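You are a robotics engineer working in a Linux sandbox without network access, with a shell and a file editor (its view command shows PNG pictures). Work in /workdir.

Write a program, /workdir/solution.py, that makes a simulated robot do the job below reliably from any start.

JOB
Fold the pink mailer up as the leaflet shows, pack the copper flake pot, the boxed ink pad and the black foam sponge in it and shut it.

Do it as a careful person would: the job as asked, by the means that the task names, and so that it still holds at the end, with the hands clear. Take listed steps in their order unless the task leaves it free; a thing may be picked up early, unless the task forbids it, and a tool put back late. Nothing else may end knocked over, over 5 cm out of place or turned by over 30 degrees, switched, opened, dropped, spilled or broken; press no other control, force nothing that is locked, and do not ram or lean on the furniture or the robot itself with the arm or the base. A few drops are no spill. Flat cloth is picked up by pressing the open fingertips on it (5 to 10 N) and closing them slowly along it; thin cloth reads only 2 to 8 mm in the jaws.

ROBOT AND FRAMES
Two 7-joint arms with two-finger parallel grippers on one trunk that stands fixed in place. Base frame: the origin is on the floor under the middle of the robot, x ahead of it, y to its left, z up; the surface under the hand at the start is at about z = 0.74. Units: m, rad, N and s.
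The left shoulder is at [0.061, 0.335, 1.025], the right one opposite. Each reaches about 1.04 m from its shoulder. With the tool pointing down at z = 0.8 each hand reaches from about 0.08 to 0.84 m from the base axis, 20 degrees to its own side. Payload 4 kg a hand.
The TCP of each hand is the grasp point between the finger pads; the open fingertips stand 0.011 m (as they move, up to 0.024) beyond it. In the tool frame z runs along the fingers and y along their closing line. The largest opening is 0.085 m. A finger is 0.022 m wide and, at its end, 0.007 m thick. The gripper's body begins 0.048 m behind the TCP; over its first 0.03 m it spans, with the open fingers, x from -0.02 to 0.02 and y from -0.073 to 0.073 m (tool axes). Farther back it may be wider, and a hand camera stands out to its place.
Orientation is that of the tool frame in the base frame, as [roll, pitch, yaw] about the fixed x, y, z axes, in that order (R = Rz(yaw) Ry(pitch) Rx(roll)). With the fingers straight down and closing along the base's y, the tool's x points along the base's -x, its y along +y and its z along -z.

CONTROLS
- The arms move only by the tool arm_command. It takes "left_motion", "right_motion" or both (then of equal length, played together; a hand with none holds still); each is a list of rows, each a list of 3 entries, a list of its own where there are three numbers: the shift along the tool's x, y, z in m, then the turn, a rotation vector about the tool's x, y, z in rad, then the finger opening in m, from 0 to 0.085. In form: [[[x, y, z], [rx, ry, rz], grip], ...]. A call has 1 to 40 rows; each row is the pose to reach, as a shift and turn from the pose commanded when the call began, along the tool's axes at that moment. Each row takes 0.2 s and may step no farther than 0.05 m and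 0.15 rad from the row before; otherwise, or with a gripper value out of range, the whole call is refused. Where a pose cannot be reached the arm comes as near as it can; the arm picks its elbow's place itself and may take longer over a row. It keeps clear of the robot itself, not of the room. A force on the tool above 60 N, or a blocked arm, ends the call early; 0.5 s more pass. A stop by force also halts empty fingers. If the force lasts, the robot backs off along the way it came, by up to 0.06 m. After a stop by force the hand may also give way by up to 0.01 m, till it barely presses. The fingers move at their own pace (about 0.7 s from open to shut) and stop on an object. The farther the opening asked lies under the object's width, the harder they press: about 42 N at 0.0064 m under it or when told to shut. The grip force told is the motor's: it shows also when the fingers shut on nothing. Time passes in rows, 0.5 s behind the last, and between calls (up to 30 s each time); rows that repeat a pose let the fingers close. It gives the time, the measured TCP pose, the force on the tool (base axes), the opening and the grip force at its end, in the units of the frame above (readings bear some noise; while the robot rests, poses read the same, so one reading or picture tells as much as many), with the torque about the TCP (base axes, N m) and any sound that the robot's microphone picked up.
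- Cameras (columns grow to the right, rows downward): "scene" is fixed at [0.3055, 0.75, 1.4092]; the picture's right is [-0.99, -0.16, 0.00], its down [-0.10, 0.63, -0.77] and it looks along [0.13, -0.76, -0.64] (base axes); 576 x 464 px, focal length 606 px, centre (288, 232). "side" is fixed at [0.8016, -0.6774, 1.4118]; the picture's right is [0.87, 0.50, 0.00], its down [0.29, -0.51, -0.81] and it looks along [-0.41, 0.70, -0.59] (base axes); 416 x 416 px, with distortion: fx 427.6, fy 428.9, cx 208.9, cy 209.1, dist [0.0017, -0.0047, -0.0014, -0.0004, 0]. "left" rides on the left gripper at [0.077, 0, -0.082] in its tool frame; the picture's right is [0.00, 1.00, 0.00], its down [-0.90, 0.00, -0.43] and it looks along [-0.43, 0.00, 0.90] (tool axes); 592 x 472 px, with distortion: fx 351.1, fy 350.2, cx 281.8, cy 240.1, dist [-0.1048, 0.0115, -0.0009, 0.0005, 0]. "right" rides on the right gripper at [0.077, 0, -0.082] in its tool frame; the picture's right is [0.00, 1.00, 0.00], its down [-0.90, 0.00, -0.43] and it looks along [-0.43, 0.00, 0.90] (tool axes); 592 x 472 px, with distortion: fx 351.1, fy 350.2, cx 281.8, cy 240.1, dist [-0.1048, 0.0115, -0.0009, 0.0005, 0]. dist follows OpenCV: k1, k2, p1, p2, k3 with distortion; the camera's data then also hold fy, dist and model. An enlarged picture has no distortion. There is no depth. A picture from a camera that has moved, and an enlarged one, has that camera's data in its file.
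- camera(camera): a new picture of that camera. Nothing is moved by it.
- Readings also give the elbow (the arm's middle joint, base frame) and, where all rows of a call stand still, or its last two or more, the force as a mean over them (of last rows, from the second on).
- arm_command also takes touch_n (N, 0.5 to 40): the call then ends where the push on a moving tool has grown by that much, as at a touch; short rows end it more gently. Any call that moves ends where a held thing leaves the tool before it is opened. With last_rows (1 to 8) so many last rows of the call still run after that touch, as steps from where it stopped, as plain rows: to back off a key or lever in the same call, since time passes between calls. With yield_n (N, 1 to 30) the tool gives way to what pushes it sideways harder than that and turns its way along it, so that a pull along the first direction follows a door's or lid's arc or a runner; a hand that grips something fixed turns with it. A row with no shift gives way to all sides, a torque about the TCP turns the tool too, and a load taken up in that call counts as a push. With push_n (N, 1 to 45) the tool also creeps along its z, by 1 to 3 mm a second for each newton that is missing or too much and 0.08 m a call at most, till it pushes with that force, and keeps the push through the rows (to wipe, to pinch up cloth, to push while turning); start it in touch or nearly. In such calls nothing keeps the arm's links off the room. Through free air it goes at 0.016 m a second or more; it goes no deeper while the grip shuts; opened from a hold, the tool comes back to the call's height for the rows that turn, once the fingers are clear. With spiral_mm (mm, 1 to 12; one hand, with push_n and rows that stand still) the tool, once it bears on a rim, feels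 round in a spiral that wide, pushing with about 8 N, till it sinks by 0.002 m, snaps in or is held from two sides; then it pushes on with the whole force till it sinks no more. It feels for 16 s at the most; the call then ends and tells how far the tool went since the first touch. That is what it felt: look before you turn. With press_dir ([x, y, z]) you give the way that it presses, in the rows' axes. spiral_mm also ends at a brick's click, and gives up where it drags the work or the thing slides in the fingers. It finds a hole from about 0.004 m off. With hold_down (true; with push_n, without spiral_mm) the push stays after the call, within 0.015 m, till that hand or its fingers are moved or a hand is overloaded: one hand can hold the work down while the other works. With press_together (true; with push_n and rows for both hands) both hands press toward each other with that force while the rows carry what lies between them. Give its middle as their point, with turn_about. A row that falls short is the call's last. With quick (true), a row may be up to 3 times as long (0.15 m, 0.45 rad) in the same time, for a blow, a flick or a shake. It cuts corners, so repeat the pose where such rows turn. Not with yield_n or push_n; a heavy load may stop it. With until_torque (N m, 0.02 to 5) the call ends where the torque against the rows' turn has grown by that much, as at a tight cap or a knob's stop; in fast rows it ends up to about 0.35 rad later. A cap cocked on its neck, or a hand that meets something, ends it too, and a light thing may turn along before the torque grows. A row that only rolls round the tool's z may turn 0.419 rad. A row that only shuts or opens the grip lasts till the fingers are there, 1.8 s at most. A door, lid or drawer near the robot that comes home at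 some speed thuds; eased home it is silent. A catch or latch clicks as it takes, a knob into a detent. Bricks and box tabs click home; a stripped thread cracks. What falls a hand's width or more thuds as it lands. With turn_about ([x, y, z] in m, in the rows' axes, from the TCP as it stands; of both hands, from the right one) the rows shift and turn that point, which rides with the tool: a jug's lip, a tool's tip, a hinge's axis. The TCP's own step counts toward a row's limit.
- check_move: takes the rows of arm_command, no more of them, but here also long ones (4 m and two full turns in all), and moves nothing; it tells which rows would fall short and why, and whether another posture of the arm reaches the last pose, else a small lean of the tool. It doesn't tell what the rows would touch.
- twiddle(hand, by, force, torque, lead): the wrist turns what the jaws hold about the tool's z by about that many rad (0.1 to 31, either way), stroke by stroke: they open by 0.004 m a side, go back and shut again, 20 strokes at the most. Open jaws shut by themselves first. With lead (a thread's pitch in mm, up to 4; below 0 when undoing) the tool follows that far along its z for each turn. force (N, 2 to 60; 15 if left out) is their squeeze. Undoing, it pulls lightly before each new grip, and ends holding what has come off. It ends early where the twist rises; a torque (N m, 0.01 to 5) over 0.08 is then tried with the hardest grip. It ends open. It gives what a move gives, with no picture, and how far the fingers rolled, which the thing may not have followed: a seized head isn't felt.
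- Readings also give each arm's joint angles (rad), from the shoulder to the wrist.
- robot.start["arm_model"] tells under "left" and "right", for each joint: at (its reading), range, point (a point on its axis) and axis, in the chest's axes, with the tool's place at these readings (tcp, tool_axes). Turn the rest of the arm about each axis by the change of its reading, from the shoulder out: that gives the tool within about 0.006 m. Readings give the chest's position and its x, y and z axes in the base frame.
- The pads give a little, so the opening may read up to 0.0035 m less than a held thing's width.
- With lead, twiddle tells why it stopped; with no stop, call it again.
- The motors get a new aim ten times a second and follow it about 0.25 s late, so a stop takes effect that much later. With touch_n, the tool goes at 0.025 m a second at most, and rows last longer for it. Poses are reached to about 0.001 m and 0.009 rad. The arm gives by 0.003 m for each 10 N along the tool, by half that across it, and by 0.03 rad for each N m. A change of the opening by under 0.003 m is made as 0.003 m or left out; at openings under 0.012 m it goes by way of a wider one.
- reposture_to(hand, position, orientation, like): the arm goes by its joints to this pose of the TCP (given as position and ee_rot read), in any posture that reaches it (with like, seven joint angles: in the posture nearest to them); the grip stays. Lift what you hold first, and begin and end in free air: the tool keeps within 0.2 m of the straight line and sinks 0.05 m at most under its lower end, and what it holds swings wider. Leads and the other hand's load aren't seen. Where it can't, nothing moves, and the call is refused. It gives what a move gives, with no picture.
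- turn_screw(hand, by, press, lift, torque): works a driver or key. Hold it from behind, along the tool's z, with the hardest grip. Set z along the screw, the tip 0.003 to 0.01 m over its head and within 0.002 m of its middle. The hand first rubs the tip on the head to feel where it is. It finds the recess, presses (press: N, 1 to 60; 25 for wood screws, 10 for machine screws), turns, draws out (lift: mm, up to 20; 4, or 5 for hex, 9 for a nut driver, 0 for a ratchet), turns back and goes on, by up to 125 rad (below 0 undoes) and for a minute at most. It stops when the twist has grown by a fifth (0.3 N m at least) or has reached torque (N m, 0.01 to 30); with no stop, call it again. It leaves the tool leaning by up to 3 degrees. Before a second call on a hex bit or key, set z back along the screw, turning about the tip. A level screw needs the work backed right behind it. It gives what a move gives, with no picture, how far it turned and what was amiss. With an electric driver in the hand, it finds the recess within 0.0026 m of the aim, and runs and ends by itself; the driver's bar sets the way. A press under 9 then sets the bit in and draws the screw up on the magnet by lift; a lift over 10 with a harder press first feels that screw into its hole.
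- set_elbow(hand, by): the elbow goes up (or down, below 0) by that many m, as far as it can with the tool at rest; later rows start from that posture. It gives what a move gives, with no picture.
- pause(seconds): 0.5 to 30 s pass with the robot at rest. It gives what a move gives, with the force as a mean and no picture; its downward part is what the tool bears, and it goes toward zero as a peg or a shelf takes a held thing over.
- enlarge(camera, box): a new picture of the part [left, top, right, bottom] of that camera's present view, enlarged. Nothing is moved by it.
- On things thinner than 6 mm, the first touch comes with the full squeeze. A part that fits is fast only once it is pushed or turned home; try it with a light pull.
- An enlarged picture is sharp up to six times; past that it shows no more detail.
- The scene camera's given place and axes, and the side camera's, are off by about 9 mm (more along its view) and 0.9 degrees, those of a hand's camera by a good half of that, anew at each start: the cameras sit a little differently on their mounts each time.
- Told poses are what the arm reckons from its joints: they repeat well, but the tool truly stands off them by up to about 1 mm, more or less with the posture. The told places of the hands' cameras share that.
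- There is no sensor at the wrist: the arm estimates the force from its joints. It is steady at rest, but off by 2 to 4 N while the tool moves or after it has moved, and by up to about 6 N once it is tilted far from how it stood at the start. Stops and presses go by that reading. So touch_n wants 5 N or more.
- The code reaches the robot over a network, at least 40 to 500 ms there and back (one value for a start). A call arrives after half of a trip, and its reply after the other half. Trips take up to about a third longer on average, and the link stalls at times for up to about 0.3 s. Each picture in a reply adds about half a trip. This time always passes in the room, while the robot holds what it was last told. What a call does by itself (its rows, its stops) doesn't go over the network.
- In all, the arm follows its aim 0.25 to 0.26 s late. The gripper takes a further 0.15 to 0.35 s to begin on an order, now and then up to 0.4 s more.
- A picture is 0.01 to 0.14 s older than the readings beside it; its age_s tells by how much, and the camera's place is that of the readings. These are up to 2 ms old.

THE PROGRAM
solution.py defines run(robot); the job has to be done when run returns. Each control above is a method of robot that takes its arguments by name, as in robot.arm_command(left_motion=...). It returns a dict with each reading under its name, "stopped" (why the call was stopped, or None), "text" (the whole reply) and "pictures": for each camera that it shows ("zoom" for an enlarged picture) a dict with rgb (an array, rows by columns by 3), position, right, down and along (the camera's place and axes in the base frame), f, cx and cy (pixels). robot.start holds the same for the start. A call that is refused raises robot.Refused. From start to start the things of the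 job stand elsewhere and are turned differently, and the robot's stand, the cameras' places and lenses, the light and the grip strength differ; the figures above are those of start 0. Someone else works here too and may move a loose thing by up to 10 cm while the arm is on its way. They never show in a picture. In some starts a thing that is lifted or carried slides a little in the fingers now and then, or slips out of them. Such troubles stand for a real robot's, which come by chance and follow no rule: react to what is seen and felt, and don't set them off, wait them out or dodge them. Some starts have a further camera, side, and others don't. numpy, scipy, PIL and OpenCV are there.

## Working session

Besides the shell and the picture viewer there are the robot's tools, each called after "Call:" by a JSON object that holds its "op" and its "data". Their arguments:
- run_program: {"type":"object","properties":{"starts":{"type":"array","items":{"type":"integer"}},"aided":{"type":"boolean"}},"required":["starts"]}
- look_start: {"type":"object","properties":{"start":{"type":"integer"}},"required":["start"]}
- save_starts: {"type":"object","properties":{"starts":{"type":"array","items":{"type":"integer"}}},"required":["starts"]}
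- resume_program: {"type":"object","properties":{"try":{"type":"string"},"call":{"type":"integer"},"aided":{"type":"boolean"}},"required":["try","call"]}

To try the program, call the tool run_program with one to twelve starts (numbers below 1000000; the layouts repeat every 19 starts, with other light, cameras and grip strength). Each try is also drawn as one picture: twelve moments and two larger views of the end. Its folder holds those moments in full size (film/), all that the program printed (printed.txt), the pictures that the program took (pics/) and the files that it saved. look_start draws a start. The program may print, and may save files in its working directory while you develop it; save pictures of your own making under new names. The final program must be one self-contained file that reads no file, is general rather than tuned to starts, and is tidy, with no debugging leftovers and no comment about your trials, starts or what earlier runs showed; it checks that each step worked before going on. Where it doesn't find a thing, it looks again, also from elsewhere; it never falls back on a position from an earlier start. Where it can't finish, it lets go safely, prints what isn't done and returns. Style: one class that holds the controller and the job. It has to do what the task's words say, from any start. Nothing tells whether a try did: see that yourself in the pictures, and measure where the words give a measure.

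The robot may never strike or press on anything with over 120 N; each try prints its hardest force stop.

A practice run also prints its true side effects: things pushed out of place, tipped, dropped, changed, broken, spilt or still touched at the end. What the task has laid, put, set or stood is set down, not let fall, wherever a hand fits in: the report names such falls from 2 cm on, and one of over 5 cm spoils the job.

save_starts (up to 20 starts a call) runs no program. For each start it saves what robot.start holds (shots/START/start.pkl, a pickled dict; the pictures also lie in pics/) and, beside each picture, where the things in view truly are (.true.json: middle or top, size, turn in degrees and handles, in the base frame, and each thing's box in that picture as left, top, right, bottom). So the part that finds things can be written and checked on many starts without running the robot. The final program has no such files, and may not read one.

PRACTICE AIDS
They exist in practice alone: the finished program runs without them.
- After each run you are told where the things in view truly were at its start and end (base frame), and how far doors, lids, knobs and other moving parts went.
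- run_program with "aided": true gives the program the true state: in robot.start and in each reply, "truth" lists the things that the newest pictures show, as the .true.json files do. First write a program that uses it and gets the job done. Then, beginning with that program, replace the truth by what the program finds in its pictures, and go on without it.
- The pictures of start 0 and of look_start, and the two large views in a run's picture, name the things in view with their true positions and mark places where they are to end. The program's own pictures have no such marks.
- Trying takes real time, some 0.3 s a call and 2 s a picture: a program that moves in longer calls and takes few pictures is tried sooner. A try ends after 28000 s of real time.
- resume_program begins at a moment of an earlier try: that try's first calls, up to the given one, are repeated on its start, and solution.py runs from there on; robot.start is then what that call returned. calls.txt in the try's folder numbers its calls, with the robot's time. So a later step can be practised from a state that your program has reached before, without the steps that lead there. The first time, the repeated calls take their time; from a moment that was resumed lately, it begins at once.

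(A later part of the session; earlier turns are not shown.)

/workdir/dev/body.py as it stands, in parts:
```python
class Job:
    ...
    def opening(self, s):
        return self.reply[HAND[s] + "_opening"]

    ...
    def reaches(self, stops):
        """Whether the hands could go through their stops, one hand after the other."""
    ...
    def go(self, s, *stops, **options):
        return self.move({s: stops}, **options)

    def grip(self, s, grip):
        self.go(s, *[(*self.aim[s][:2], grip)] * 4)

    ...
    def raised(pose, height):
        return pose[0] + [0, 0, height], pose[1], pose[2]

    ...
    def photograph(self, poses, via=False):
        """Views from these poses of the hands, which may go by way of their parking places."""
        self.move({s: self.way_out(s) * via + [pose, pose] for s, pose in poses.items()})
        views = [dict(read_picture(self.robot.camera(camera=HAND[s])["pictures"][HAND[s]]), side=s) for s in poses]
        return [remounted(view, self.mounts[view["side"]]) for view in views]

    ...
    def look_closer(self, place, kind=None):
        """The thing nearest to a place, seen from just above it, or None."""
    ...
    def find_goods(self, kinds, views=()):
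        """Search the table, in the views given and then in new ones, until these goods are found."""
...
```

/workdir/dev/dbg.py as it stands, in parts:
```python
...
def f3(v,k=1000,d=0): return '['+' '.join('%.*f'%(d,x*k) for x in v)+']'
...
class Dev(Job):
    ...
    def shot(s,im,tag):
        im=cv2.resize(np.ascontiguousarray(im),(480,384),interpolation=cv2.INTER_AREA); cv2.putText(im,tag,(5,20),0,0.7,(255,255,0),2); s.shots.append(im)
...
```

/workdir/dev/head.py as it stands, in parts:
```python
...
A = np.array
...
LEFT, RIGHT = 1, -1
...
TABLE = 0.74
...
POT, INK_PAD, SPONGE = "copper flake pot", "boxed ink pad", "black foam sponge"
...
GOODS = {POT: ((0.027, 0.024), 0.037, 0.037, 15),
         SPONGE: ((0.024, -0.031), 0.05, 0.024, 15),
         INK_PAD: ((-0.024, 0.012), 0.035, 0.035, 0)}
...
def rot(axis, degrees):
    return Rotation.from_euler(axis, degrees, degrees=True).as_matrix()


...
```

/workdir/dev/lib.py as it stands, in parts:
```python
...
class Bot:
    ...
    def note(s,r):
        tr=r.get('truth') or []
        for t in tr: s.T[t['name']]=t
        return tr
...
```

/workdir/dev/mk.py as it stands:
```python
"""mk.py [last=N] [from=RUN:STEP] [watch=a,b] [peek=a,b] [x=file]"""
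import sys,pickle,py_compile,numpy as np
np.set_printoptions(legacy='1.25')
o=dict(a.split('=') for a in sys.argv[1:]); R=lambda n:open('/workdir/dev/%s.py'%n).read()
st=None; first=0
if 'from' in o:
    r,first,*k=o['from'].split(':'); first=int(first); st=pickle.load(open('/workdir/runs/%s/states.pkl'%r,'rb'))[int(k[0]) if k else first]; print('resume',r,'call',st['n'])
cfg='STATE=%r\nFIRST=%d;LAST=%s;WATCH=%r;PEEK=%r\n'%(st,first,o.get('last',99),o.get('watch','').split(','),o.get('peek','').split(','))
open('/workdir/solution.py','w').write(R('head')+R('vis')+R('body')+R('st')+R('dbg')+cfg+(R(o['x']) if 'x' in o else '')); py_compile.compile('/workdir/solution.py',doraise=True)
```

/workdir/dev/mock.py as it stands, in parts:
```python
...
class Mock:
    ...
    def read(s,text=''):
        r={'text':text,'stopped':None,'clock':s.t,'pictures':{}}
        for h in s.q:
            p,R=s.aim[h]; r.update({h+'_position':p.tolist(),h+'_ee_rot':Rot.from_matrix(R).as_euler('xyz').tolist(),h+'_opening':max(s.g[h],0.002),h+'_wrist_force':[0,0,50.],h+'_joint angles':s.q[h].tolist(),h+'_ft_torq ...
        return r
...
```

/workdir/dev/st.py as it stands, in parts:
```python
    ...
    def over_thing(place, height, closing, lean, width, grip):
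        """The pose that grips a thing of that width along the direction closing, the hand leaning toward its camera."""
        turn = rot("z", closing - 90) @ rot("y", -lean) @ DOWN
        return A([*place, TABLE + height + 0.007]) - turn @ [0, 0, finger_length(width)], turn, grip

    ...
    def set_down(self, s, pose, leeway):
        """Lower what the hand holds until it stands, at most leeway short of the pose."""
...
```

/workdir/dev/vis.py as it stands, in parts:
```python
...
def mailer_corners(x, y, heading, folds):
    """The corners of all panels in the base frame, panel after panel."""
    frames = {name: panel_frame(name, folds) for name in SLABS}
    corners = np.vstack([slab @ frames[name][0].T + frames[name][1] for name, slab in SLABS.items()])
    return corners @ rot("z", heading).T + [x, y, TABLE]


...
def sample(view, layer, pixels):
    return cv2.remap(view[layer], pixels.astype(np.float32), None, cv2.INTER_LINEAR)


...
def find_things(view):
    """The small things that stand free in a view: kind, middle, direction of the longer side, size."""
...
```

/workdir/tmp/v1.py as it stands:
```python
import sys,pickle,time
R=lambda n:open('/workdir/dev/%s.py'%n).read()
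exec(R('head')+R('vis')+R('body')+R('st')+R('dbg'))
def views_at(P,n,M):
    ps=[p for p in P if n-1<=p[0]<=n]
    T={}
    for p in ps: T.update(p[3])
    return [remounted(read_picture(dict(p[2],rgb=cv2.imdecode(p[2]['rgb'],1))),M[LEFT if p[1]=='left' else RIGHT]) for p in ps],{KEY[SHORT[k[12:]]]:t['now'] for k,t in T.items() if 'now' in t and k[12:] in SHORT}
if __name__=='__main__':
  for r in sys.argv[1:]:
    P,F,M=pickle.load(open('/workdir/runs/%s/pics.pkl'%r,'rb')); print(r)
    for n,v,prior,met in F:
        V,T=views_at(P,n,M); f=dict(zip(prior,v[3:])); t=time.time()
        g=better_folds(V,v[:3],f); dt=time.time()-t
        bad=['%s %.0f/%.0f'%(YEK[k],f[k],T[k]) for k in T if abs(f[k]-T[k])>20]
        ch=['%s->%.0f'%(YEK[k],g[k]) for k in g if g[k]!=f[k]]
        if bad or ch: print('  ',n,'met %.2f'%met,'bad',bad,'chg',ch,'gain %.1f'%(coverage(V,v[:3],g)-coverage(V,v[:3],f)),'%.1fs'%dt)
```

```bash
cd /workdir && sed -n 1,270p dev/st.py
```

```text
    # ---- goods

    @staticmethod
    def over_thing(place, height, closing, lean, width, grip):
        """The pose that grips a thing of that width along the direction closing, the hand leaning toward its camera."""
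        turn = rot("z", closing - 90) @ rot("y", -lean) @ DOWN
        return A([*place, TABLE + height + 0.007]) - turn @ [0, 0, finger_length(width)], turn, grip

    def pick_up(self, kind, lean):
        """Find one of the goods afresh and grip it. Gives the hand and its closing direction."""
        thing = self.look_closer(self.goods.pop(kind)["middle"], kind) if kind in self.goods else None
        if thing is None:
            self.find_goods([kind])
            thing = self.goods[kind]
        place, width = thing["middle"], GOODS[kind][2]
        s = LEFT if place[1] > 0 else RIGHT
        corners = mailer_corners(*self.origin[:2], self.heading, self.folds)
        others = [good["middle"] for good in self.goods.values() if good is not thing] + list(corners[corners[:, 2] > TABLE + 0.02, :2])

        def merit(closing):
            reach = 0.04 * rot("z", closing)[:2, 0]
            room = min([0.05] + [np.linalg.norm(place + way * reach - other) for way in (1, -1) for other in others])
            return room - 1e-5 * abs(s * (closing - 90) - 60)

        spins = (s * (thing["angle"] + A([0, 180] if kind == SPONGE else [0, 90, 180, 270])) + 20) % 360 - 20
        for closing in sorted((90 + s * spin for spin in spins if spin < 295), key=merit, reverse=True):
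            pose = self.over_thing(place, 0, closing, lean, width, width + 0.028)
            if self.reaches({s: [self.raised(pose, 0.09), pose]}):
                break
        else:
            raise RuntimeError("the " + kind + " is out of reach")
        self.go(s, self.raised(pose, 0.09), self.raised(pose, 0.035))
        if not self.go(s, pose, step=0.01, touch_n=14):
            raise RuntimeError("a finger landed on something beside the " + kind)
        self.grip(s, width - (0.012 if kind == SPONGE else 0.009))
        self.note("picked", s)  #D
        if kind != SPONGE and self.opening(s) < self.aim[s][2] + 0.002:
            raise RuntimeError("the fingers missed the " + kind)
        self.picked = s, self.aim[s]
        return s, closing

    def set_down(self, s, pose, leeway):
        """Lower what the hand holds until it stands, at most leeway short of the pose."""
        self.go(s, self.raised(pose, leeway + 0.008), step=0.02, carrying=True)
        self.go(s, self.raised(pose, -0.0005), step=0.01, carrying=True, touch_n=10)
        self.note("set", s)  #D
        if self.aim[s][0][2] > pose[0][2] + leeway:
            raise RuntimeError("something is in the way below")
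        self.picked = None

    def in_the_way(self, place):
        """Whether the blank, as it is turned round, or a folding hand would sweep a place."""
        centres = (self.origin[:2], BENCH[:2], (min(self.origin[0], 0.45), 0))
        return any(np.linalg.norm(place - centre) < room for centre, room in zip(centres, (0.34, 0.42, 0.38)))

    def put_aside(self, kind):
        start = self.goods[kind]["middle"]
        spots = [A([x, np.sign(start[1]) * y]) for x in np.arange(0.36, 0.66, 0.02) for y in np.arange(0.4, 0.54, 0.02)]
        spots = [spot for spot in spots if not self.in_the_way(0.97 * spot) and free_table(self.overview, spot)
                 and all(np.linalg.norm(spot - good["middle"]) > 0.11 for name, good in self.goods.items() if name != kind)]
        if not spots:
            raise RuntimeError("no room to put the " + kind + " aside")
        spot = min(spots, key=lambda spot: np.linalg.norm(spot - start))
        s, closing = self.pick_up(kind, 0)
        width = GOODS[kind][2]
        pose = self.over_thing(spot, 0, closing, 0, width, self.aim[s][2])
        self.go(s, self.raised(self.aim[s], 0.04), self.raised(pose, 0.04), step=0.02, carrying=True)
        self.set_down(s, pose, 0.015)
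        self.let_go(s, width + 0.02, 0.09)
        del self.goods[kind]
        self.look_closer(spot, kind)

    def clear_table(self):
        if len(self.goods) < len(GOODS):
            self.find_goods(GOODS, self.overview)
        for kind in sorted(GOODS, key=lambda kind: -abs(self.goods[kind]["middle"][1])):
            if self.in_the_way(self.goods[kind]["middle"]):
                self.put_aside(kind)

    def table_is_clear(self):
        return all(kind in self.goods and not self.in_the_way(self.goods[kind]["middle"]) for kind in GOODS)

    def is_packed(self, kind):
        """Look into the mailer: the floor shows whether one more thing lies on it."""
        view, = self.photograph({LEFT: self.viewpoint(self.origin + self.axes @ [-0.01, 0, 0], tool(LEFT, 90, out=13), 0.37)})
        grid = np.dstack([*(np.indices(FLOOR) - A(FLOOR)[:, None, None] / 2) / 1000, np.full(FLOOR, 0.02)])
        pixels = project(view, self.origin + grid @ self.axes.T)
        taken = (sample(view, "pink", pixels) < 0.14) & (sample(view, "clear", pixels) > 0.99)
        floor = cv2.morphologyEx(taken.astype(np.float32), cv2.MORPH_OPEN, np.ones((7, 7)))
        self.note("contents", view, floor)  #D
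        self.park(LEFT)
        if floor.sum() > self.floor.sum() + 450:
            self.packed.add(kind)
        self.floor = floor
        return kind in self.packed

    def slot(self, kind):
        """The thing's own place in the mailer or, if that is taken, the freest one that the hand fits into."""
        own, length, width, lean = GOODS[kind]
        crowd = cv2.blur(self.floor, (int(1000 * width) + 16, int(1000 * length) + 8))
        u, v = (np.indices(FLOOR) - A(FLOOR)[:, None, None] / 2) / 1000
        fits = (u > length / 2 - 0.046) & (u < (0.049 - length / 2 if lean else -0.01)) & (np.abs(v) < 0.046 - width / 2)
        best = np.argmin(np.where(fits, np.maximum(crowd - 0.03, 0) + np.hypot(u - own[0], v - own[1]), np.inf))
        return A([u.flat[best], v.flat[best], 0.0]), crowd.flat[best] > 0.03

    def pack(self, kind):
        *_, width, lean = GOODS[kind]
        spot, crowded = self.slot(kind)
        s, _ = self.pick_up(kind, lean)
        pose = self.over_thing((self.origin + self.axes @ spot)[:2], CARD, self.heading + 90, lean, width, self.aim[s][2])
        above = self.raised(pose, 0.085)
        beside = above[0] + self.axes @ [-0.02, s * 0.16, 0], *above[1:]
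        self.go(s, self.raised(self.aim[s], 0.06), beside, above, step=0.03, carrying=True)
        self.set_down(s, pose, 0.035 if crowded else 0.015)
        if crowded and self.opening(s) > self.aim[s][2] + 0.002:
            self.packed.add(kind)
        self.grip(s, (width if kind == SPONGE else self.opening(s)) + 0.007)
        self.go(s, (*above[:2], self.aim[s][2]), (*beside[:2], self.aim[s][2]), step=0.02)

    # ---- folds

    def on_base(self, s, v, lean):
        """Both fingertips on the base, the hand leaning away from the front wall."""
        spin = (180 + s * self.heading + 42) % 360 - 42
        turn = rot("z", s * (np.clip(spin, -20, 295) - spin)) @ tool(s, 180, back=lean)
        return self.against([0.03, v, CARD], [0, 0, -1], turn, OPEN)

    def hold_base(self, s, pose):
        self.go(s, self.upright_over(s, pose, 0.14), self.raised(pose, 0.04), self.raised(pose, 0.005))
        self.go(s, self.raised(pose, -0.008), step=0.006)
        self.bear_down(s, 42)

    def front_finger(self, s, lean, tilt=0.0):
        """The shut fingers' back toward the front wall, in the spin that suits this wrist."""
        return rot("y", lean) @ tool(s, 90 if 0 <= (90 + s * self.heading) % 360 < 200 else 270, out=tilt)

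    def at_front_edge(self, s, v, angle, radius, height=-0.0015):
        a = np.radians(angle)
        return self.at([-0.0632 - radius * np.cos(a), v, height + radius * np.sin(a)], self.front_finger(s, 3), 0.0)

    def lift_front_edge(self, s, v):
        """Push on the front wall's cut edge and lift it by friction, so that a finger can get under."""
        tip = partial(self.at_front_edge, s, v)
        self.go(s, tip(0, 0.07, 0.12), tip(0, 0.07, 0.006))
        self.go(s, tip(0, 0.07), tip(0, 0.048), step=0.004)
        self.note("preload", s)  #D
        self.go(s, *[tip(a, 0.048) for a in range(5, 56, 10)], step=0.004)
        self.go(s, tip(55, 0.07), tip(40, 0.1), step=0.02)

    def front_sweep(self, s, v, tilt, to):
        """The way in behind the front wall, and the arc that pushes it round."""
        turn, start = self.front_finger(s, -25, tilt), self.folds["front"]
        arc = [self.behind("front", (-0.107, v), {"front": a}, turn) for a in np.linspace(max(20, start - 25), to, 10)]
        if start < 45:
            way_in = [self.against([u, v, z], [0, 0, -1], turn, 0.0) for u, z in ((-0.135, 0.04), (-0.133, 0.0005), (-0.112, 0.0005))]
        else:
            way_in = [(arc[0][0] + self.axes @ [-0.02, 0, z], *arc[0][1:]) for z in (0.05, 0.01)]
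        return [self.upright_over(s, way_in[0], 0.08), *way_in], arc

    def plan_front(self, lean, to):
        """Which hand pushes the front wall, where along it and how tilted, and the pose of the hand that holds the base."""
        first = RIGHT if (self.origin + self.axes @ [0.3, 0, 0])[1] > 0 else LEFT
        for less, tilt, side, s in product((0, 7), (0, 20, -20, 35, -35), (1, -1), (first, -first)):
            v, hold = side * s * 0.035, self.on_base(-s, side * s * 0.015, lean - less)
            way_in, arc = self.front_sweep(s, v, tilt, to)
            lift = [self.at_front_edge(s, v, 0, 0.07, height) for height in (0.12, 0) if self.folds["front"] < 6]
            if self.reaches({-s: [self.upright_over(-s, hold, 0.14), self.raised(hold, 0.04), hold], s: lift + way_in + arc[::3]}):
                self.note("plan", s, v, tilt)  #D
                return s, v, tilt, hold
        raise RuntimeError("the front wall is out of reach")

    def push_front(self, lean, to):
        s, v, tilt, hold = self.plan_front(lean, to)
        self.hold_base(-s, hold)
        if self.folds["front"] < 6:
            self.lift_front_edge(s, v)
            self.locate({"front": 12}, [s])
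            if self.folds["front"] < 4.5:
                raise RuntimeError("the front wall's edge did not lift")
        way_in, arc = self.front_sweep(s, v, tilt, to)
        self.go(s, *way_in[:2])
        self.go(s, *way_in[2:], *arc, step=0.015)
        self.note("pushed", s)  #D
        self.go(s, *arc[-2:0:-1], self.raised(arc[1], 0.06), step=0.02)
        self.ease_off(-s)

    def front_grip(self, s, v, slant, fold, grip=0.0, gap=0.0):
        return self.astride(s, "front", (-0.085, s * v), {"front": fold}, slant, grip, gap)

    def pinch_front(self, s, v, slant, fold):
        """Take the front wall by its faces, as a handle; that stands it up and draws the base along."""
        pose = partial(self.front_grip, s, v, slant, fold)
        self.origin = self.origin - 0.045 * (np.cos(np.radians(self.folds["front"])) - np.cos(np.radians(fold))) * self.axes[:, 0]
        self.go(s, self.raised(pose(0.05, 0.05), 0.04), pose(0.05, 0.05), pose(0.05))
        self.pinch(s)
        return pose

    def pinch(self, s):
        self.grip(s, 0.0)
        if not 0.001 < self.opening(s) < 0.007:
            raise RuntimeError("the fingers did not close on the card")

    def slide_to(self, s, pose, origin):
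        """Slide the mailer, held in pose(), to origin and turn it square to the robot."""
        start, heading, stops = self.origin, self.heading, []
        for k in np.linspace(0, 1, 2 + int(abs(heading) / 5))[1:]:
            self.origin, self.heading = start + min(2 * k, 1) * (origin - start), heading * (1 - k)
            stops.append(pose())
        self.go(s, *stops, step=0.015, pace=0.08)

    def plan_handle(self):
        """A hand, a place on the front wall and a slant in which it can take the wall and turn the mailer square."""
        first = LEFT if self.heading > 0 else RIGHT
        for slant, s in product((0, 20, -20), (first, -first)):
            v = 0.03 if slant >= 0 else -0.03
            pose = self.front_grip(s, v, slant, 88)
            if s * self.heading > -100 and self.reaches({s: [self.raised(pose, 0.1), pose]}):
                self.note("plan", s, v, slant)  #D
                return s, v, slant
        raise RuntimeError("the front wall is out of reach")

    def square_up(self, x):
        s, v, slant = self.plan_handle()
        self.slide_to(s, self.pinch_front(s, v, slant, 88), A([x, 0, TABLE]))
        self.let_go(s)

    def recentre(self):
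        """Bring the open mailer back to the bench if it has been pushed askew."""
        if self.folds["lid"] < 20 and (abs(self.heading) > 9 or np.linalg.norm(self.origin - BENCH) > 0.04):
            self.square_up(BENCH[0])
            self.locate()

    def is_square(self):
        return abs(self.heading) < 8 and abs(self.origin[1]) < 0.03 and self.origin[0] < 0.5

    def crease_back(self, s=RIGHT):
        """One hand tips the blank by its front wall, so that the other can take the back wall and fold it."""
        def pose(fold, grip=0.0, gap=0.0, roll=0.0):
            return self.rolled(self.astride(s, "back", (0.1, s * 0.082), {"back": fold}, 62, grip, gap), -s, roll)

        level = self.pinch_front(-s, 0.04, 0, 88)()
        ready = pose(0, 0.05, 0.08, 17)
        self.move({-s: [self.rolled(level, -s, 17)], s: [self.raised(ready, 0.1)]})
        self.go(s, ready, pose(0, 0.05, 0, 17))
        self.pinch(s)
        for fold, roll in ((15, 17), (30, 11), (45, 5), (60, 0)):
            self.move({s: [pose(fold, roll=roll)], -s: [self.rolled(level, -s, roll)]}, pace=0.07)
        self.let_go(-s)
        self.park(-s)
        self.go(s, pose(75), pose(90))
        self.slide_to(s, lambda: pose(90), BENCH)
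        self.go(s, *map(pose, np.linspace(90, 138, 6)), step=0.02)
        self.note("back", s)  #D
        self.go(s, *map(pose, np.linspace(130, 75, 6)))
        self.let_go(s, distance=0.08)
        self.park(s)
        self.settle_arms()

    def push_ear(self, s, wall, upright):
        """Push an ear right round against its wall, so that it stays square when it springs back."""
        ear = (wall + " ear", s)

        def pose(fold):
            if wall == "front":
                u, out, back = -0.09, np.interp(fold, [-60, 20], [0, 48]), np.interp(fold, [-60, 20, 175], [0, 15, 20])
            else:
                u, out, back = 0.086, np.interp(fold, [0, 175], [60, 56]), np.interp(fold, [0, 175], [0, -12])
            return self.behind(ear, (u, s * 0.127), {wall: upright, ear: fold}, tool(s, 20, out, back))

        first = min(self.folds[ear] - 30, 30)
```

```bash
cd /workdir && sed -n 270,520p dev/st.py; cat dev/dbg.py
```

```text
        first = min(self.folds[ear] - 30, 30)
        self.go(s, self.raised(self.drawn_back(pose(first), 0.06), 0.03), self.drawn_back(pose(first), 0.06), pose(first))
        self.go(s, *map(pose, np.linspace(first, 178, 15)), step=0.02)
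        self.note("ear", s)  #D
        self.go(s, pose(150), pose(120), pose(90), self.drawn_back(pose(80), 0.07), step=0.02)

    def fold_front_ear(self, s):
        self.slide_to(-s, self.pinch_front(-s, 0.06, 10, 85), BENCH)
        self.push_ear(s, "front", 85)
        self.let_go(-s)

    def lid_pose(self, s, fold, grip=0.0, gap=0.0):
        """The hand astride the lid's side; the lid's own crease gives a little as the back wall is raised by it."""
        folds = {"back": fold, "lid": np.interp(fold, [55, 87], [0, 3.5])}
        return self.astride(s, "lid", (0.196, s * 0.05), folds, 60, grip, gap)

    def hold_lid(self, s, to):
        self.recentre()
        start = self.folds["back"] + 0.5 * self.folds["lid"]
        ready = self.lid_pose(s, start, 0.06, 0.11)
        self.go(s, self.raised(ready, 0.05), ready, self.lid_pose(s, start, 0.06))
        self.pinch(s)
        self.go(s, *[self.lid_pose(s, fold) for fold in np.linspace(start, to, 4)], step=0.02)
        self.slide_to(s, lambda: self.lid_pose(s, to), BENCH)

    def fold_back_ear(self, s):
        self.hold_lid(-s, 75)
        self.push_ear(s, "back", 75)
        self.let_go(-s, distance=0.11)

    def side_finger(self, s, point, lean, grip=0.0):
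        """The pose with the inner fingertip at point and the hand leaning outward."""
        return self.at(point, tool(s, 0 if grip else 10, out=lean), grip, (0, -s * (grip / 2 + 0.003), 0))

    @staticmethod
    def side_spot(s, outer, curl):
        """Where a fingertip bears on the inner wall as the side is rolled."""
        frame, shift = panel_frame(("inner", s), {("outer", s): outer, ("top", s): curl / 2, ("inner", s): curl / 2})
        return frame @ [-0.012, s * 0.2, -0.003] + shift

    def side_astride(self, s, curl):
        point, lean = self.side_spot(s, 90, curl), np.interp(curl, [50, 90, 135, 180], [58, 36, 14, 0])
        return self.side_finger(s, point, lean, (0.098 - s * point[1]) / np.cos(np.radians(lean)) - 0.006)

    def sweep_side(self, s):
        """Sweep the flat side s up and over until the jaws are astride it; the other hand tips the blank to let a finger under."""
        level = self.aim[-s]
        ready, under = (self.side_finger(s, [-0.012, s * v, 0.012], 52) for v in (0.245, 0.2))
        arc = [self.side_finger(s, self.side_spot(s, a, a / 2), 52) for a in (22, 36, 50)]
        arc += [self.side_finger(s, self.side_spot(s, 50 + 38 * k, 25 + 25 * k), 52 + 6 * k, 0.012 + 0.045 * k) for k in np.linspace(0, 1, 10)]
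        self.move({-s: [self.rolled(level, -s, 7)], s: [self.raised(ready, 0.08), ready]})
        self.go(s, under, step=0.02)
        self.move({-s: [level], s: arc[:1]}, step=0.015)
        self.go(s, *arc[1:], step=0.02)

    def catch_side(self, s, curl):
        """Get the jaws astride a side that is already curled, and stand it up."""
        pose, slack = self.side_astride(s, curl), np.clip(90 - self.folds["outer", s], 0, 42)
        arc = [self.rolled((*pose[:2], pose[2] + 0.012 * k), s, slack * k, 0.0935) for k in np.linspace(1, 0, 5)]
        ready = self.drawn_back(arc[0], 0.06)
        self.go(s, self.raised(ready, 0.06), ready)
        self.go(s, *arc, step=0.02)

    def roll_side(self, s):
        curl = min(self.folds["top", s] + self.folds["inner", s] - 15, 145)
        if curl < 45:
            self.sweep_side(s)
        else:
            self.catch_side(s, curl)
        self.note("side88")  #D
        self.go(-s, self.lid_pose(-s, 87), step=0.01)
        self.go(s, *[self.side_astride(s, curl) for curl in np.linspace(max(curl, 55), 150, 20)])
        self.note("side180")  #D

    def clamp_pose(self, s, height, grip):
        """The jaws deep astride a rolled side wall, pitched so that the palm lies over its top."""
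        return *self.at([0.026, s * 0.0902, height], tool(s, 0, back=-35), 0.0)[:2], grip

    def press_tabs(self, s):
        """Squeeze the wall flush, then ease the jaws and let the palm press its tabs down into their slots."""
        self.grip(s, 0.003)
        self.grip(s, 0.0075)
        self.go(s, self.clamp_pose(s, 0.005, 0.0075), step=0.003)
        for newtons in (37, 44, 50, 55, 55, 55):
            latched = self.clicks
            self.bear_down(s, newtons)
            self.go(s, *[self.aim[s]] * 8)
            if latched:
                break
        self.note("seat", s)  #D
        self.go(s, self.clamp_pose(s, 0.017, 0.0075), step=0.01)

    def prop_front(self, s):
        """Leave the lid to push the front wall upright, or its ear would hold up the clamped side wall's top."""
        def pose(u):
            return self.against([u, -s * 0.03, 0.052], [1, 0, 0], tool(s, 0, out=52, back=-10), 0.0)

        held, ready = self.aim[s], self.drawn_back(pose(-0.08), 0.08)
        self.let_go(s, distance=0.11)
        clear = self.aim[s]
        self.go(s, self.raised(ready, 0.08), ready, pose(-0.08))
        self.go(s, pose(-0.03), step=0.005, touch_n=20)
        self.note("prop", s)  #D
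        self.go(s, pose(-0.08), self.drawn_back(pose(-0.08), 0.15), clear, (*held[:2], clear[2]))
        self.pinch(s)

    def fold_side(self, s):
        self.hold_lid(-s, 72)
        self.clicks = 0
        self.roll_side(s)
        self.go(s, self.clamp_pose(s, 0.019, 0.04), self.clamp_pose(s, 0.021, 0.02), step=0.01)
        self.press_tabs(s)
        for _ in range(3):
            if not self.clicks:
                self.grip(s, 0.003)
                self.prop_front(-s)
                self.press_tabs(s)
        if not self.clicks:
            print(f"The tabs of the {HAND[s]} side wall were not heard to click home.")
        self.let_go(s, 0.035, 0.08)
        self.let_go(-s, distance=0.11)

    def push_tuck(self, s):
        def pose(fold):
            return self.behind("tuck", (0.272, s * 0.03), {"back": 87, "lid": 3.5, "tuck": fold}, tool(s, 90, out=15))

        self.go(s, self.raised(pose(-25), 0.06), pose(-25))
        self.go(s, *map(pose, np.linspace(-25, 118, 10)), step=0.02)
        self.go(s, pose(90), pose(60), self.raised(pose(45), 0.04), step=0.02)

    def pinch_wing(self, s, folds):
        """One finger leads the wing round while the other backs the lid, until the two are pinched flat."""
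        lid, corner = panel_frame("lid", folds)
        turn = lid @ rot("y", 90) @ tool(s, 90, out=75)

        def pose(fold):
            a = np.radians(fold)
            inward, aside = 0.04 * np.sin(a) - 0.004 * np.cos(a), 0.04 * np.cos(a) + 0.003 * np.sin(a)
            grip = max(inward, 0.0) + 0.001
            return self.at(lid @ [0.183, s * (0.082 + aside), min(inward, 0) + grip / 2 - 0.001] + corner, turn, grip if grip > 0.012 else 0.0)

        ready = self.drawn_back(pose(-30), 0.05)
        self.go(s, self.raised(ready, 0.12), ready, pose(-30))
        self.go(s, *map(pose, np.linspace(-30, 100, 14)), *map(pose, np.linspace(105, 175, 15)), step=0.02)
        self.grip(s, 0.0)
        self.note("wing", s)  #D
        self.go(s, *map(pose, np.linspace(165, 80, 8)), self.drawn_back(pose(80), 0.04), step=0.02)

    def fold_tuck_and_wing(self):
        self.hold_lid(LEFT, 87)
        self.push_tuck(RIGHT)
        self.park(RIGHT)
        self.pinch_wing(RIGHT, {"back": 87, "lid": 3.5})
        self.let_go(LEFT, distance=0.11)

    def steady_box(self, s):
        """Two fingertips press on the outer edge of a side wall's top, clear of the lid's way."""
        self.recentre()
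        pose = self.at([-0.001, s * 0.099, 0.0655], tool(s, 270, out=15), OPEN)
        self.go(s, self.raised(pose, 0.1), self.raised(pose, 0.008))
        self.go(s, self.raised(pose, -0.006), step=0.005)
        self.bear_down(s, 38)

    def fold_last_wing(self):
        self.steady_box(RIGHT)
        self.pinch_wing(LEFT, {"back": self.folds["back"], "lid": self.folds["lid"]})
        self.ease_off(RIGHT)

    def over_corner(self, s, lid, tuck, on_tuck, on_lid):
        """One fingertip on the tuck flap and the other on the lid, at these distances from their crease."""
        folds = {"back": 89, "lid": lid, "tuck": tuck}
        front, back = (frame @ [0.2295 + distance, s * 0.03, 0] + shift
                       for (frame, shift), distance in ((panel_frame("tuck", folds), on_tuck), (panel_frame("lid", folds), -on_lid)))
        span = back - front
        lean, grip = min(np.degrees(np.arctan2(-span[2], span[0])), np.interp(lid, [5, 35], [0, 20])), np.linalg.norm(span)
        return self.at(front + rot("y", lean) @ [grip / 2, 0, 0], tool(s, 270, back=lean), grip)

    def shut_lid(self, s=LEFT):
        """The open jaws ride on the corner of lid and tuck flap, and steer the flap in behind the front wall."""
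        def press(lid):
            frame, shift = panel_frame("lid", {"back": 89, "lid": lid})
            return self.at(frame @ [0.195, s * 0.03, 0] + shift - [0.032, 0, 0], tool(s, 270), 0.06)

        self.steady_box(-s)
        ajar, slack = self.folds["back"] + self.folds["lid"] - 89, min(self.folds["tuck"], 55)
        stages = [(ajar, slack - 14, 0.02), (ajar + 4, slack + 8, 0.02), (ajar + 8, 70, 0.02), (max(ajar + 8, 18), 75, 0.02),
                  (max(ajar + 5, 30), 88, 0.028), (max(ajar, 38), 108, 0.036), (46, 118, 0.04), (56, 118, 0.04)]
        poses = [self.over_corner(s, lid, tuck, 0.037, on_lid) for lid, tuck, on_lid in stages]
        poses += [self.over_corner(s, *stage, 0.04) for stage in ((63, 118, 0.035), (69, 110, 0.026), (77, 102, 0.015))]
        self.go(s, self.raised(poses[0], 0.06), poses[0])
        self.go(s, *poses[1:], step=0.005, pace=0.05)
        self.note("lid75")  #D
        self.go(s, press(80), press(86), press(93), step=0.006)
        self.note("home")  #D
        self.go(s, self.raised(press(90), 0.05), step=0.01)
        self.ease_off(-s)

    # ---- the job

    def steps(self):
        """The steps in their order: name, action, the folds it should leave and any further check."""
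        yield "clear room round the blank", self.clear_table, {}, self.table_is_clear
        yield "raise the front wall", partial(self.push_front, 16, 125), {"front": 62}
        yield "turn the blank square", lambda: self.square_up(np.clip(self.origin[0], 0.39, 0.45)), {}, self.is_square
        yield "crease the front wall", partial(self.push_front, 30, 170), {"front": 82, **{("front ear", s): -29 for s in HAND}}
        yield "raise the back wall", self.crease_back, {"back": 60}
        for wall, fold in (("front", self.fold_front_ear), ("back", self.fold_back_ear)):
            for s in HAND:
                yield f"fold the {HAND[s]} {wall} ear", partial(fold, s), {(wall + " ear", s): 90}
        for s in (RIGHT, LEFT):
            rolled = {"front": 89, "back": 88, ("outer", s): 90, ("top", s): 89, ("inner", s): 91}
            yield f"roll the {HAND[s]} side wall", partial(self.fold_side, s), rolled
        for kind in GOODS:
            yield "pack the " + kind, partial(self.pack, kind), {}, partial(self.is_packed, kind)
        yield "fold the tuck flap and the right wing", self.fold_tuck_and_wing, {"tuck": 56, ("wing", RIGHT): 98}
        yield "fold the left wing", self.fold_last_wing, {("wing", LEFT): 98}
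        shut = {"back": 89, "lid": 90, "tuck": 89, ("wing", LEFT): 95, ("wing", RIGHT): 95}
        yield "shut the lid", self.shut_lid, shut, lambda: self.folds["back"] + self.folds["lid"] > 175

    def attempt(self, name, action, folds, check=lambda: True):
        """Do a step, look whether it worked, and do it again if not."""
        for _ in range(4):
            try:
                self.settle_arms()
                action()
                self.locate(folds)
            except self.troubles as trouble:
                print(f"While trying to {name}: {trouble}")
                self.back_off()
                self.locate(folds)
            if all(np.sign(fold) * (fold - self.folds[panel]) < 11 for panel, fold in folds.items()) and check():
                return
            self.note("again")  #D
        raise RuntimeError("could not " + name)

    def run(self):
        steps = list(self.steps())
        try:
            self.survey()
            while steps:
                self.note("step", steps[0][0])  #D
                self.attempt(*steps[0])
                del steps[0]
            print("The mailer is folded, packed and shut.")
        except self.troubles as trouble:
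            self.note("abort")  #D
            with suppress(*self.troubles):
                self.back_off()
            print(f"Stopped: {trouble}. Not done: " + "; ".join(step[0] for step in steps))
import pickle,time
from PIL import Image
SHORT={'front wall':'F','back wall':'B','lid':'lid','tuck flap':'tuck','left lid wing':'Lw','right lid wing':'Rw','left front ear':'Lfe','right front ear':'Rfe','left back ear':'Lbe','right back ear':'Rbe','left outer wall':'Lo','left wall top':'Lt','left inner wall':'Li','right outer wall':'Ro','right wall top':'Rt','right inner wall':'Ri'}
KEY={'F':'front','B':'back','lid':'lid','tuck':'tuck'}
for _S,_s in(('L',1),('R',-1)):
    for _a,_b in(('w','wing'),('fe','front ear'),('be','back ear'),('o','outer'),('t','top'),('i','inner')): KEY[_S+_a]=(_b,_s)
YEK={v:k for k,v in KEY.items()}
QUIET=('side88','side180','ear','back','picked','set','deep')
def f3(v,k=1000,d=0): return '['+' '.join('%.*f'%(d,x*k) for x in v)+']'
class _R:
    def __init__(s,r): s._r=r; s.start=r.start; s.Refused=r.Refused; s.n=0; s.T={}; s.fresh={}; s.pics=[]; s.loud=False
    def __getattr__(s,k):
        f=getattr(s._r,k)
        def g(**kw):
            r=f(**kw); s.n+=1
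            t={t['name']:t for t in r.get('truth') or []}
            if k=='camera':
                s.T.update(t); s.fresh.update(t)
                if kw['camera'] in('left','right'): p=dict(r['pictures'][kw['camera']]); p['rgb']=cv2.imencode('.png',np.ascontiguousarray(p['rgb']))[1]; s.pics.append((s.n,kw['camera'],p,t))
            elif k!='enlarge': s.fresh={}
            for l in r['text'].split('\n')*(k!='check_move' or s.loud):
                if any(w in l for w in('sound','heard','click','thud','micro','out of reach','short','keeps clear','stopped')): print('   >>',s.n,l[:130].replace('; the commanded pose is now the measured one',''))
            return r
        return g
class Dev(Job):
    def __init__(s,robot,n0=0):
        r=_R(robot); r.n=n0
        if 'left_position' not in r.start: r.start=r.pause(seconds=0.5)
        Job.__init__(s,r); s.shots=[]; s.cams={}; s.states={}; s.watch=(); s.peek=(); s.fits=[]; s.k=max(FIRST,1)-1
    def steps(s): return list(Job.steps(s))[max(FIRST,1)-1:LAST]
    def survey(s):
        if not FIRST: Job.survey(s)
    def angles(s): return {SHORT[k[12:]]:t['now'] for k,t in s.robot.fresh.items() if 'now' in t and k[12:] in SHORT}
    def truth(s,tag='',cams=('scene','side'),size=0.2,q=(0.02,0,0.05),show=None):
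        for cam in cams:
            try: c=s.robot.camera(camera=cam)['pictures'][cam]
            except s.robot.Refused: continue
            if cam==show:
                d=s.origin+s.axes@A(q)-c['position']; z=d@c['along']; x=c['cx']+c['f']*(d@c['right'])/z; y=c['cy']+c['f']*(d@c['down'])/z; w=c['f']*size/z
                H,Wd=c['rgb'].shape[:2]
                im=s.robot.enlarge(camera=cam,box=[int(max(0,x-w)),int(max(0,y-w*.8)),int(min(Wd,x+w)),int(min(H,y+w*.8))])['pictures']['zoom']['rgb']
                s.shot(im,tag)
        m=s.robot.fresh.get('pink mailer')
        print('  #%d'%s.robot.n,tag,' '.join('%s=%.0f'%kv for kv in sorted(s.angles().items()) if abs(kv[1])>1.5),(f3(s.axes.T@(A(m['centre'])-s.origin)),round((m['yaw']+270-s.heading)%360-180),m['tilt']) if m else '')
    def shot(s,im,tag):
        im=cv2.resize(np.ascontiguousarray(im),(480,384),interpolation=cv2.INTER_AREA); cv2.putText(im,tag,(5,20),0,0.7,(255,255,0),2); s.shots.append(im)
    def where(s,h):
        p,R=s.measured(h); return s.axes.T@(p+R@A([0,0,finger_length(s.aim[h][2])])-s.origin)
    def rep(s,tag,*hs):
        print('  ',tag,'#%d'%s.robot.n,*['%s%s e%s F%s g%.1f'%(HAND[k][0],f3(s.where(k)),f3(s.axes.T@(s.measured(k)[0]-s.aim[k][0])),f3(s.axes.T@s.force(k),1),s.opening(k)*1000) for k in hs or HAND])
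    def note(s,tag,*a):
        if tag in('survey','locate'):
            met,v=a[:2]; m=s.robot.fresh.get('pink mailer') or s.robot.T.get('pink mailer'); an=s.angles(); o=''
            if m: o='err%s %.1f'%(f3(v[:2]-m['centre'][:2],d=1),(v[2]-m['yaw']+90)%360-180)
            if tag=='locate':
                o+=' '+' '.join('%s=%.0f%s'%(YEK[k],x,'/%.0f'%an[YEK[k]] if abs(an.get(YEK[k],x)-x)>1.5 else '' if YEK[k] in an or not m else '?') for k,x in zip(s.folds,v[3:]) if abs(x-s.folds[k])>3 or abs(an.get(YEK[k],x)-x)>4)
                s.fits.append((s.robot.n,v,s.folds,met))
            print('  ',tag,'#%d met %.2f at%s %.0f'%(s.robot.n,met,f3(v[:2]),v[2]),o)
        elif tag=='thing':
            t=a[0]
            if not t: print('   thing none')
            else:
                T=s.robot.fresh.get(t['kind']); e=T and t['middle']-T['centre'][:2]
                if T is None or np.abs(e).max()>0.0035: print('   thing',t['kind'][:5],f3(t['middle']),f3([t['width'],t['length']]),T and f3(e))
        elif tag=='step': s.k+=1; s.states[s.k]=s.state(); print('%d %s #%d t=%.0f'%(s.k,a[0],s.robot.n,s.reply['clock']))
        elif tag=='again': s.truth('again',show='scene')
        elif tag=='abort': s.truth('abort',show='side'); s.truth('abort',cams=('scene',),show='scene')
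        elif tag=='plan': print('   plan #%d'%s.robot.n,*a)
        elif tag=='contents':
            print('   contents',a[1].sum(),*[(k[:5],f3(s.axes.T@(A(t['centre'])-s.origin))) for k,t in s.robot.fresh.items() if k in GOODS])
        else:
            if tag not in QUIET: s.rep(tag,*a)
            if tag in s.watch: s.truth(tag,show='side')
            elif tag in s.peek: s.truth(tag)
    def bear_down(s,h,n):
        Job.bear_down(s,h,n)
        if n!=42 and n!=38: print('   (%d:%.0f)'%(n,np.linalg.norm(s.force(h))),end='')
    def state(s): return dict(n=s.robot.n,packed=s.packed.copy(),floor=np.argwhere(s.floor[::5,::5]).tolist(),origin=list(s.origin),heading=float(s.heading),folds={k:float(v) for k,v in s.folds.items()},mounts={k:list(map(float,v)) for k,v in s.mounts.items()},
        goods={k:dict(t,middle=list(map(float,t['middle']))) for k,t in s.goods.items()},aim={h:(p.tolist(),R.tolist(),float(g)) for h,(p,R,g) in s.aim.items()})
    def load(s,d):
        s.packed=d.get('packed',set())
        for i,j in d.get('floor',[]): s.floor[5*i:5*i+5,5*j:5*j+5]=1
        s.origin=A(d['origin']); s.heading=d['heading']; s.folds=d['folds']; s.mounts={k:A(v) for k,v in d['mounts'].items()}
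        s.goods={k:dict(t,middle=A(t['middle'])) for k,t in d['goods'].items()}; s.aim={h:(A(p),A(R),g) for h,(p,R,g) in d['aim'].items()}
    def save(s):
        pickle.dump(s.states,open('states.pkl','wb')); pickle.dump((s.robot.pics,s.fits,s.mounts),open('pics.pkl','wb'))
        for k in range(0,len(s.shots),12):
            S=s.shots[k:k+12]; c=min(len(S),4 if len(S)>6 else 3); Wd=np.zeros((384*((len(S)+c-1)//c),480*c,3),np.uint8)
            for j,im in enumerate(S): Wd[j//c*384:j//c*384+384,j%c*480:j%c*480+480]=im
            Image.fromarray(Wd).save('sheet%d.jpg'%(k//12),quality=88)
def run(robot):
    import sys; out=sys.stdout; sys.stdout=open('log.txt','w',buffering=1)
    b=Dev(robot,STATE['n'] if STATE else 0); b.watch=WATCH; b.peek=PEEK
    if STATE: b.load(STATE)
    try: b.run(); b.states[b.k+1]=b.state()
    finally:
        b.save(); sys.stdout.close(); sys.stdout=out; L=open('log.txt').read().split('\n'); print(sum('again' in l for l in L),'again;',L[-2][:70])
```

```bash
cd /workdir && cat tmp/v8.py; cat dev/lg.sh; cat dev/x11.py; grep -h -B3 -A3 "While trying" runs/071_start49/log.txt | head -60
```

```text
import sys; exec(open('/workdir/tmp/v1.py').read().split("if __name__")[0])
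out=pickle.load(open('/workdir/tmp/contents.pkl','rb')); L=[]
for d,k,p,m,v,T in out:
    view=remounted(read_picture(dict(p,rgb=cv2.imdecode(p['rgb'],1))),m)
    grid=np.dstack([*(np.indices(FLOOR)-A(FLOOR)[:,None,None]/2)/1000,np.full(FLOOR,0.02)]); px=project(view,A([*v[:2],TABLE])+grid@rot('z',v[2]).T)
    ins={a:rot('z',v[2]).T[:2,:2]@(A(c[:2])-v[:2]) for a,c in T.items()}
    L.append((d,sample(view,'pink',px),{a:c for a,c in ins.items() if np.abs(c).max()<0.09},grid))
print('floor pink',np.percentile([np.median(l[1]) for l in L],[0,50,100]))
for share in (0.5,0.6,0.7,0.8):
    R_={a:[] for a in list(GOODS)+['else']}
    for d,pink,ins,grid in L:
        fl=cv2.morphologyEx((pink<share*np.median(pink)).astype(np.float32),cv2.MORPH_OPEN,np.ones((7,7)))
        D={a:np.linalg.norm(grid[...,:2]-c,axis=2) for a,c in ins.items()}; near=np.min(list(D.values())+[np.full(FLOOR,9.)],0)
        for a in D: R_[a].append(int(fl[(D[a]==near)&(near<0.032)].sum()))
        R_['else'].append(int(fl[near>=0.032].sum()))
    print(share,{a[:5]:(sorted(r)[:6:1][::5],sorted(r)[len(r)//2],sorted(r)[-3:]) for a,r in R_.items()})
#!/bin/bash
# lg.sh RUN : compact view of troubles in each start's log
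for d in /workdir/runs/$1_start*; do echo "== $(basename $d)"; python3 - $d/log.txt <<'P'
import sys,re
L=open(sys.argv[1]).read().split('\n'); step=''; shown=None; out=[]
for k,l in enumerate(L):
    if re.match(r'\d+ ',l): step=l; continue
    m=re.search(r'met ([\d.]+)',l)
    if '(28:' in l or (re.search(r'^ +\(\d\d:',l)):
        f=re.findall(r'\(\d\d:(\d+)\)',l); out.append('[%s%s]'%(','.join(f),' click' if 'click' in l else '')); continue
    if 'click' in l: out.append('[click]'); continue
    if 'again' in l or 'While' in l or 'Stopped' in l or 'abort' in l or 'thud' in l or 'force' in l or (m and float(m[1])<0.75) or 'thing none' in l or 'out of reach' in l and 'row 1 (' not in l:
        if shown!=step: print(' ',step); shown=step
        print('  ',re.sub(r'\s+',' ',l)[:170])
print('  ',*out,L[-2][:40] if len(L)>1 else '',step[-8:])
P
done
_sb=Job.steady_box
def sb(self,s):
    _sb(self,s); self.rep('anchor',s)
Dev.steady_box=sb
_eo=Job.ease_off
def eo(self,s):
    if self.k>15: self.rep('anchor end',s)
    _eo(self,s)
Dev.ease_off=eo
   survey #23 met 0.95 at[533 44] -13 err[0.4 -0.1] -0.1
1 clear room round the blank #23 t=52
While trying to clear room round the blank: the fingers missed the copper flake pot
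   locate #48 met 0.96 at[533 44] -13 err[0.1 -0.2] -0.0 
  #52 again  ('[-0 0 1]', 0, 0)
   locate #101 met 0.97 at[533 44] -13 err[0.1 -0.2] -0.0 
--
  #326 again Lbe=90 Lfe=90 Li=86 Lo=90 Lt=93 Rbe=90 Rfe=90 Ri=86 Ro=90 Rt=93 ('[-1 -0 1]', 0, 0)
   thing none
   thing none
While trying to pack the copper flake pot: not found: copper flake pot
   locate #367 met 0.99 at[495 -1] -0 err[1.0 0.2] -0.0 Lt=88/93 Li=91/86 Rfe=94/90 Rt=88/93 Ri=91/86
   contents 146.0 ('coppe', '[27 25 21]') ('boxed', '[-35 -438 11]') ('black', '[125 -419 9]')
  #374 again Lbe=90 Lfe=90 Li=86 Lo=90 Lt=93 Rfe=90 Ri=86 Ro=90 Rt=93 ('[-1 -0 1]', 0, 0)
While trying to pack the copper flake pot: not found: copper flake pot
   locate #411 met 0.99 at[495 -1] -0 err[0.7 0.2] -0.0 Lfe=95/90 Lt=88/93 Li=91/86 Rfe=94/90 Rt=88/93 Ri=91/86
   contents 139.0 ('coppe', '[27 25 21]') ('boxed', '[-35 -438 11]') ('black', '[125 -419 9]')
  #418 again Lbe=90 Lfe=90 Li=86 Lo=90 Lt=93 Rfe=90 Ri=86 Ro=90 Rt=93 ('[-1 -0 1]', 0, 0)
While trying to pack the copper flake pot: not found: copper flake pot
   locate #455 met 0.99 at[495 -1] -0 err[0.8 0.4] -0.2 lid=5/0 Lfe=95/90 Lt=88/93 Li=91/86 Rfe=94/90 Rt=88/93 Ri=91/86
   contents 140.0 ('coppe', '[27 25 21]') ('boxed', '[-34 -439 11]') ('black', '[126 -419 9]')
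  #462 again Lbe=90 Lfe=90 Li=86 Lo=90 Lt=93 Rfe=90 Ri=86 Ro=90 Rt=93 ('[-1 -0 1]', 0, 0)
```

```bash
cd /workdir && for r in runs/065* runs/069* runs/071*; do grep -H "While trying" $r/log.txt | cut -c1-190; done
```

```text
runs/065_start2/log.txt:While trying to pack the boxed ink pad: something is in the way below
runs/065_start2/log.txt:While trying to pack the boxed ink pad: something is in the way below
runs/065_start6/log.txt:While trying to raise the front wall: the front wall's edge did not lift
runs/065_start6/log.txt:While trying to pack the copper flake pot: stopped in row 7 (left hand): the held thing left the tool; the commanded pose is now the measured one
runs/069_start19/log.txt:While trying to raise the front wall: out of reach, approached as far as the arm can: row 1 (row 1: joint 6, 7 at its end (1 is at the shoulder); short by 0.026 m an
runs/069_start21/log.txt:While trying to raise the back wall: the fingers did not close on the card
runs/069_start23/log.txt:While trying to pack the boxed ink pad: stopped in row 9 (right hand): the held thing left the tool; the commanded pose is now the measured one
runs/069_start29/log.txt:While trying to raise the back wall: out of reach, approached as far as the arm can: row 1 (row 1: joint 1 at its end (1 is at the shoulder); short by 0.023 m and 0.
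runs/069_start29/log.txt:While trying to roll the right side wall: stopped in row 4 (right hand): the held thing left the tool; the commanded pose is now the measured one
runs/069_start31/log.txt:While trying to pack the boxed ink pad: the fingers missed the boxed ink pad
runs/069_start33/log.txt:While trying to raise the front wall: stopped in row 11 (left hand): the force on the tool passed its limit at 60 N (the readings are from after the stop); the comma
runs/069_start34/log.txt:While trying to clear room round the blank: the fingers missed the copper flake pot
runs/069_start34/log.txt:While trying to raise the front wall: stopped in row 17 (right hand): the force on the tool passed its limit at 60 N (the readings are from after the stop); the comm
runs/069_start36/log.txt:While trying to crease the front wall: stopped in row 14 (right hand): the force on the tool passed its limit at 60 N (the readings are from after the stop); the com
runs/071_start38/log.txt:While trying to raise the front wall: out of reach, approached as far as the arm can: row 1 (row 1: joint 6, 7 at its end (1 is at the shoulder); short by 0.026 m an
runs/071_start47/log.txt:While trying to pack the copper flake pot: the fingers missed the copper flake pot
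runs/071_start49/log.txt:While trying to clear room round the blank: the fingers missed the copper flake pot
runs/071_start49/log.txt:While trying to pack the copper flake pot: not found: copper flake pot
runs/071_start49/log.txt:While trying to pack the copper flake pot: not found: copper flake pot
runs/071_start49/log.txt:While trying to pack the copper flake pot: not found: copper flake pot
```

```bash
cd /workdir && python3 - <<'E'
p='dev/st.py'; t=open(p).read()
old=t[t.index("    def pick_up(self"):t.index("    def set_down(self")]
new='''    def plan_grip(self, kind, lean):
        """The hand, closing direction and pose that grip one of the goods with most room for the fingers."""
        place, width = self.goods[kind]["middle"], GOODS[kind][2]
        s = LEFT if place[1] > 0 else RIGHT
        corners = mailer_corners(*self.origin[:2], self.heading, self.folds)
        others = [good["middle"] for name, good in self.goods.items() if name != kind] + list(corners[corners[:, 2] > TABLE + 0.02, :2])

        def merit(closing):
            reach = 0.04 * rot("z", closing)[:2, 0]
            room = min([0.05] + [np.linalg.norm(place + way * reach - other) for way in (1, -1) for other in others])
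            return room - 1e-5 * abs(s * (closing - 90) - 60)

        spins = (s * (self.goods[kind]["angle"] + A([0, 180] if kind == SPONGE else [0, 90, 180, 270])) + 20) % 360 - 20
        for closing in sorted((90 + s * spin for spin in spins if spin < 295), key=merit, reverse=True):
            pose = self.over_thing(place, 0, closing, lean, width, width + 0.028)
            if self.reaches({s: [self.raised(pose, 0.09), pose]}):
                return s, closing, pose
        raise RuntimeError("the " + kind + " is out of reach")

    def pick_up(self, kind, lean):
        """Find one of the goods afresh, see that it lies under the open jaws and grip it. Gives the hand and its closing direction."""
        for _ in range(3):
            if kind not in self.goods or not self.look_closer(self.goods.pop(kind)["middle"], kind):
                self.find_goods([kind])
            s, closing, pose = self.plan_grip(kind, lean)
            self.go(s, self.raised(pose, 0.09))
            self.note("above", s, kind, pose)  #D
            view, = self.photograph({s: self.raised(pose, 0.09)})
            if any(np.linalg.norm(thing["middle"] - self.goods[kind]["middle"]) < 0.008 for thing in find_things(view)):
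                break
            break  #D
        self.go(s, self.raised(pose, 0.035))
        if not self.go(s, pose, step=0.01, touch_n=14):
            raise RuntimeError("a finger landed on something beside the " + kind)
        self.grip(s, GOODS[kind][2] - (0.012 if kind == SPONGE else 0.009))
        self.note("picked", s)  #D
        if kind != SPONGE and self.opening(s) < self.aim[s][2] + 0.002:
            raise RuntimeError("the fingers missed the " + kind)
        self.picked = s, self.aim[s]
        return s, closing

'''
t=t.replace(old,new)
old='''        taken = (sample(view, "pink", pixels) < 0.14) & (sample(view, "clear", pixels) > 0.99)
'''
new='''        pink = sample(view, "pink", pixels)
        taken = (pink < 0.75 * np.median(pink)) & (sample(view, "clear", pixels) > 0.99)
'''
assert old in t; t=t.replace(old,new)
t=t.replace("self.floor.sum() + 450","self.floor.sum() + 380").replace('{"tuck": 56,','{"tuck": 52,')
open(p,'w').write(t)
E
cat > dev/x12.py <<'E'
_n=Dev.note
def nt(self,tag,*a):
    if tag!='above': return _n(self,tag,*a)
    s,kind,pose=a
    for h in (0.09,0.06,0.04):
        view,=self.photograph({s:self.raised(pose,h)})
        self.shot(cv2.imdecode(self.robot.pics[-1][2]['rgb'],1),'%s %.2f'%(kind[:5],h))
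        print('  above #%d'%self.robot.n,kind[:5],h,[(t['kind'][:5],f3(t['middle']-self.goods[kind]['middle'])) for t in find_things(view)])
Dev.note=nt
def steps(self):
    def test():
        self.find_goods(GOODS,self.overview)
        for kind in GOODS:
            for lean in {0,GOODS[kind][3]}:
                self.look_closer(self.goods[kind]['middle'],kind)
                s,c,pose=self.plan_grip(kind,lean); self.go(s,self.raised(pose,0.09)); self.note('above',s,kind,pose); self.go(s,self.raised(pose,0.12))
    yield 'test',test,{}
Dev.steps=steps
E
python3 dev/mk.py x=x12
```

```text
(no output)
```

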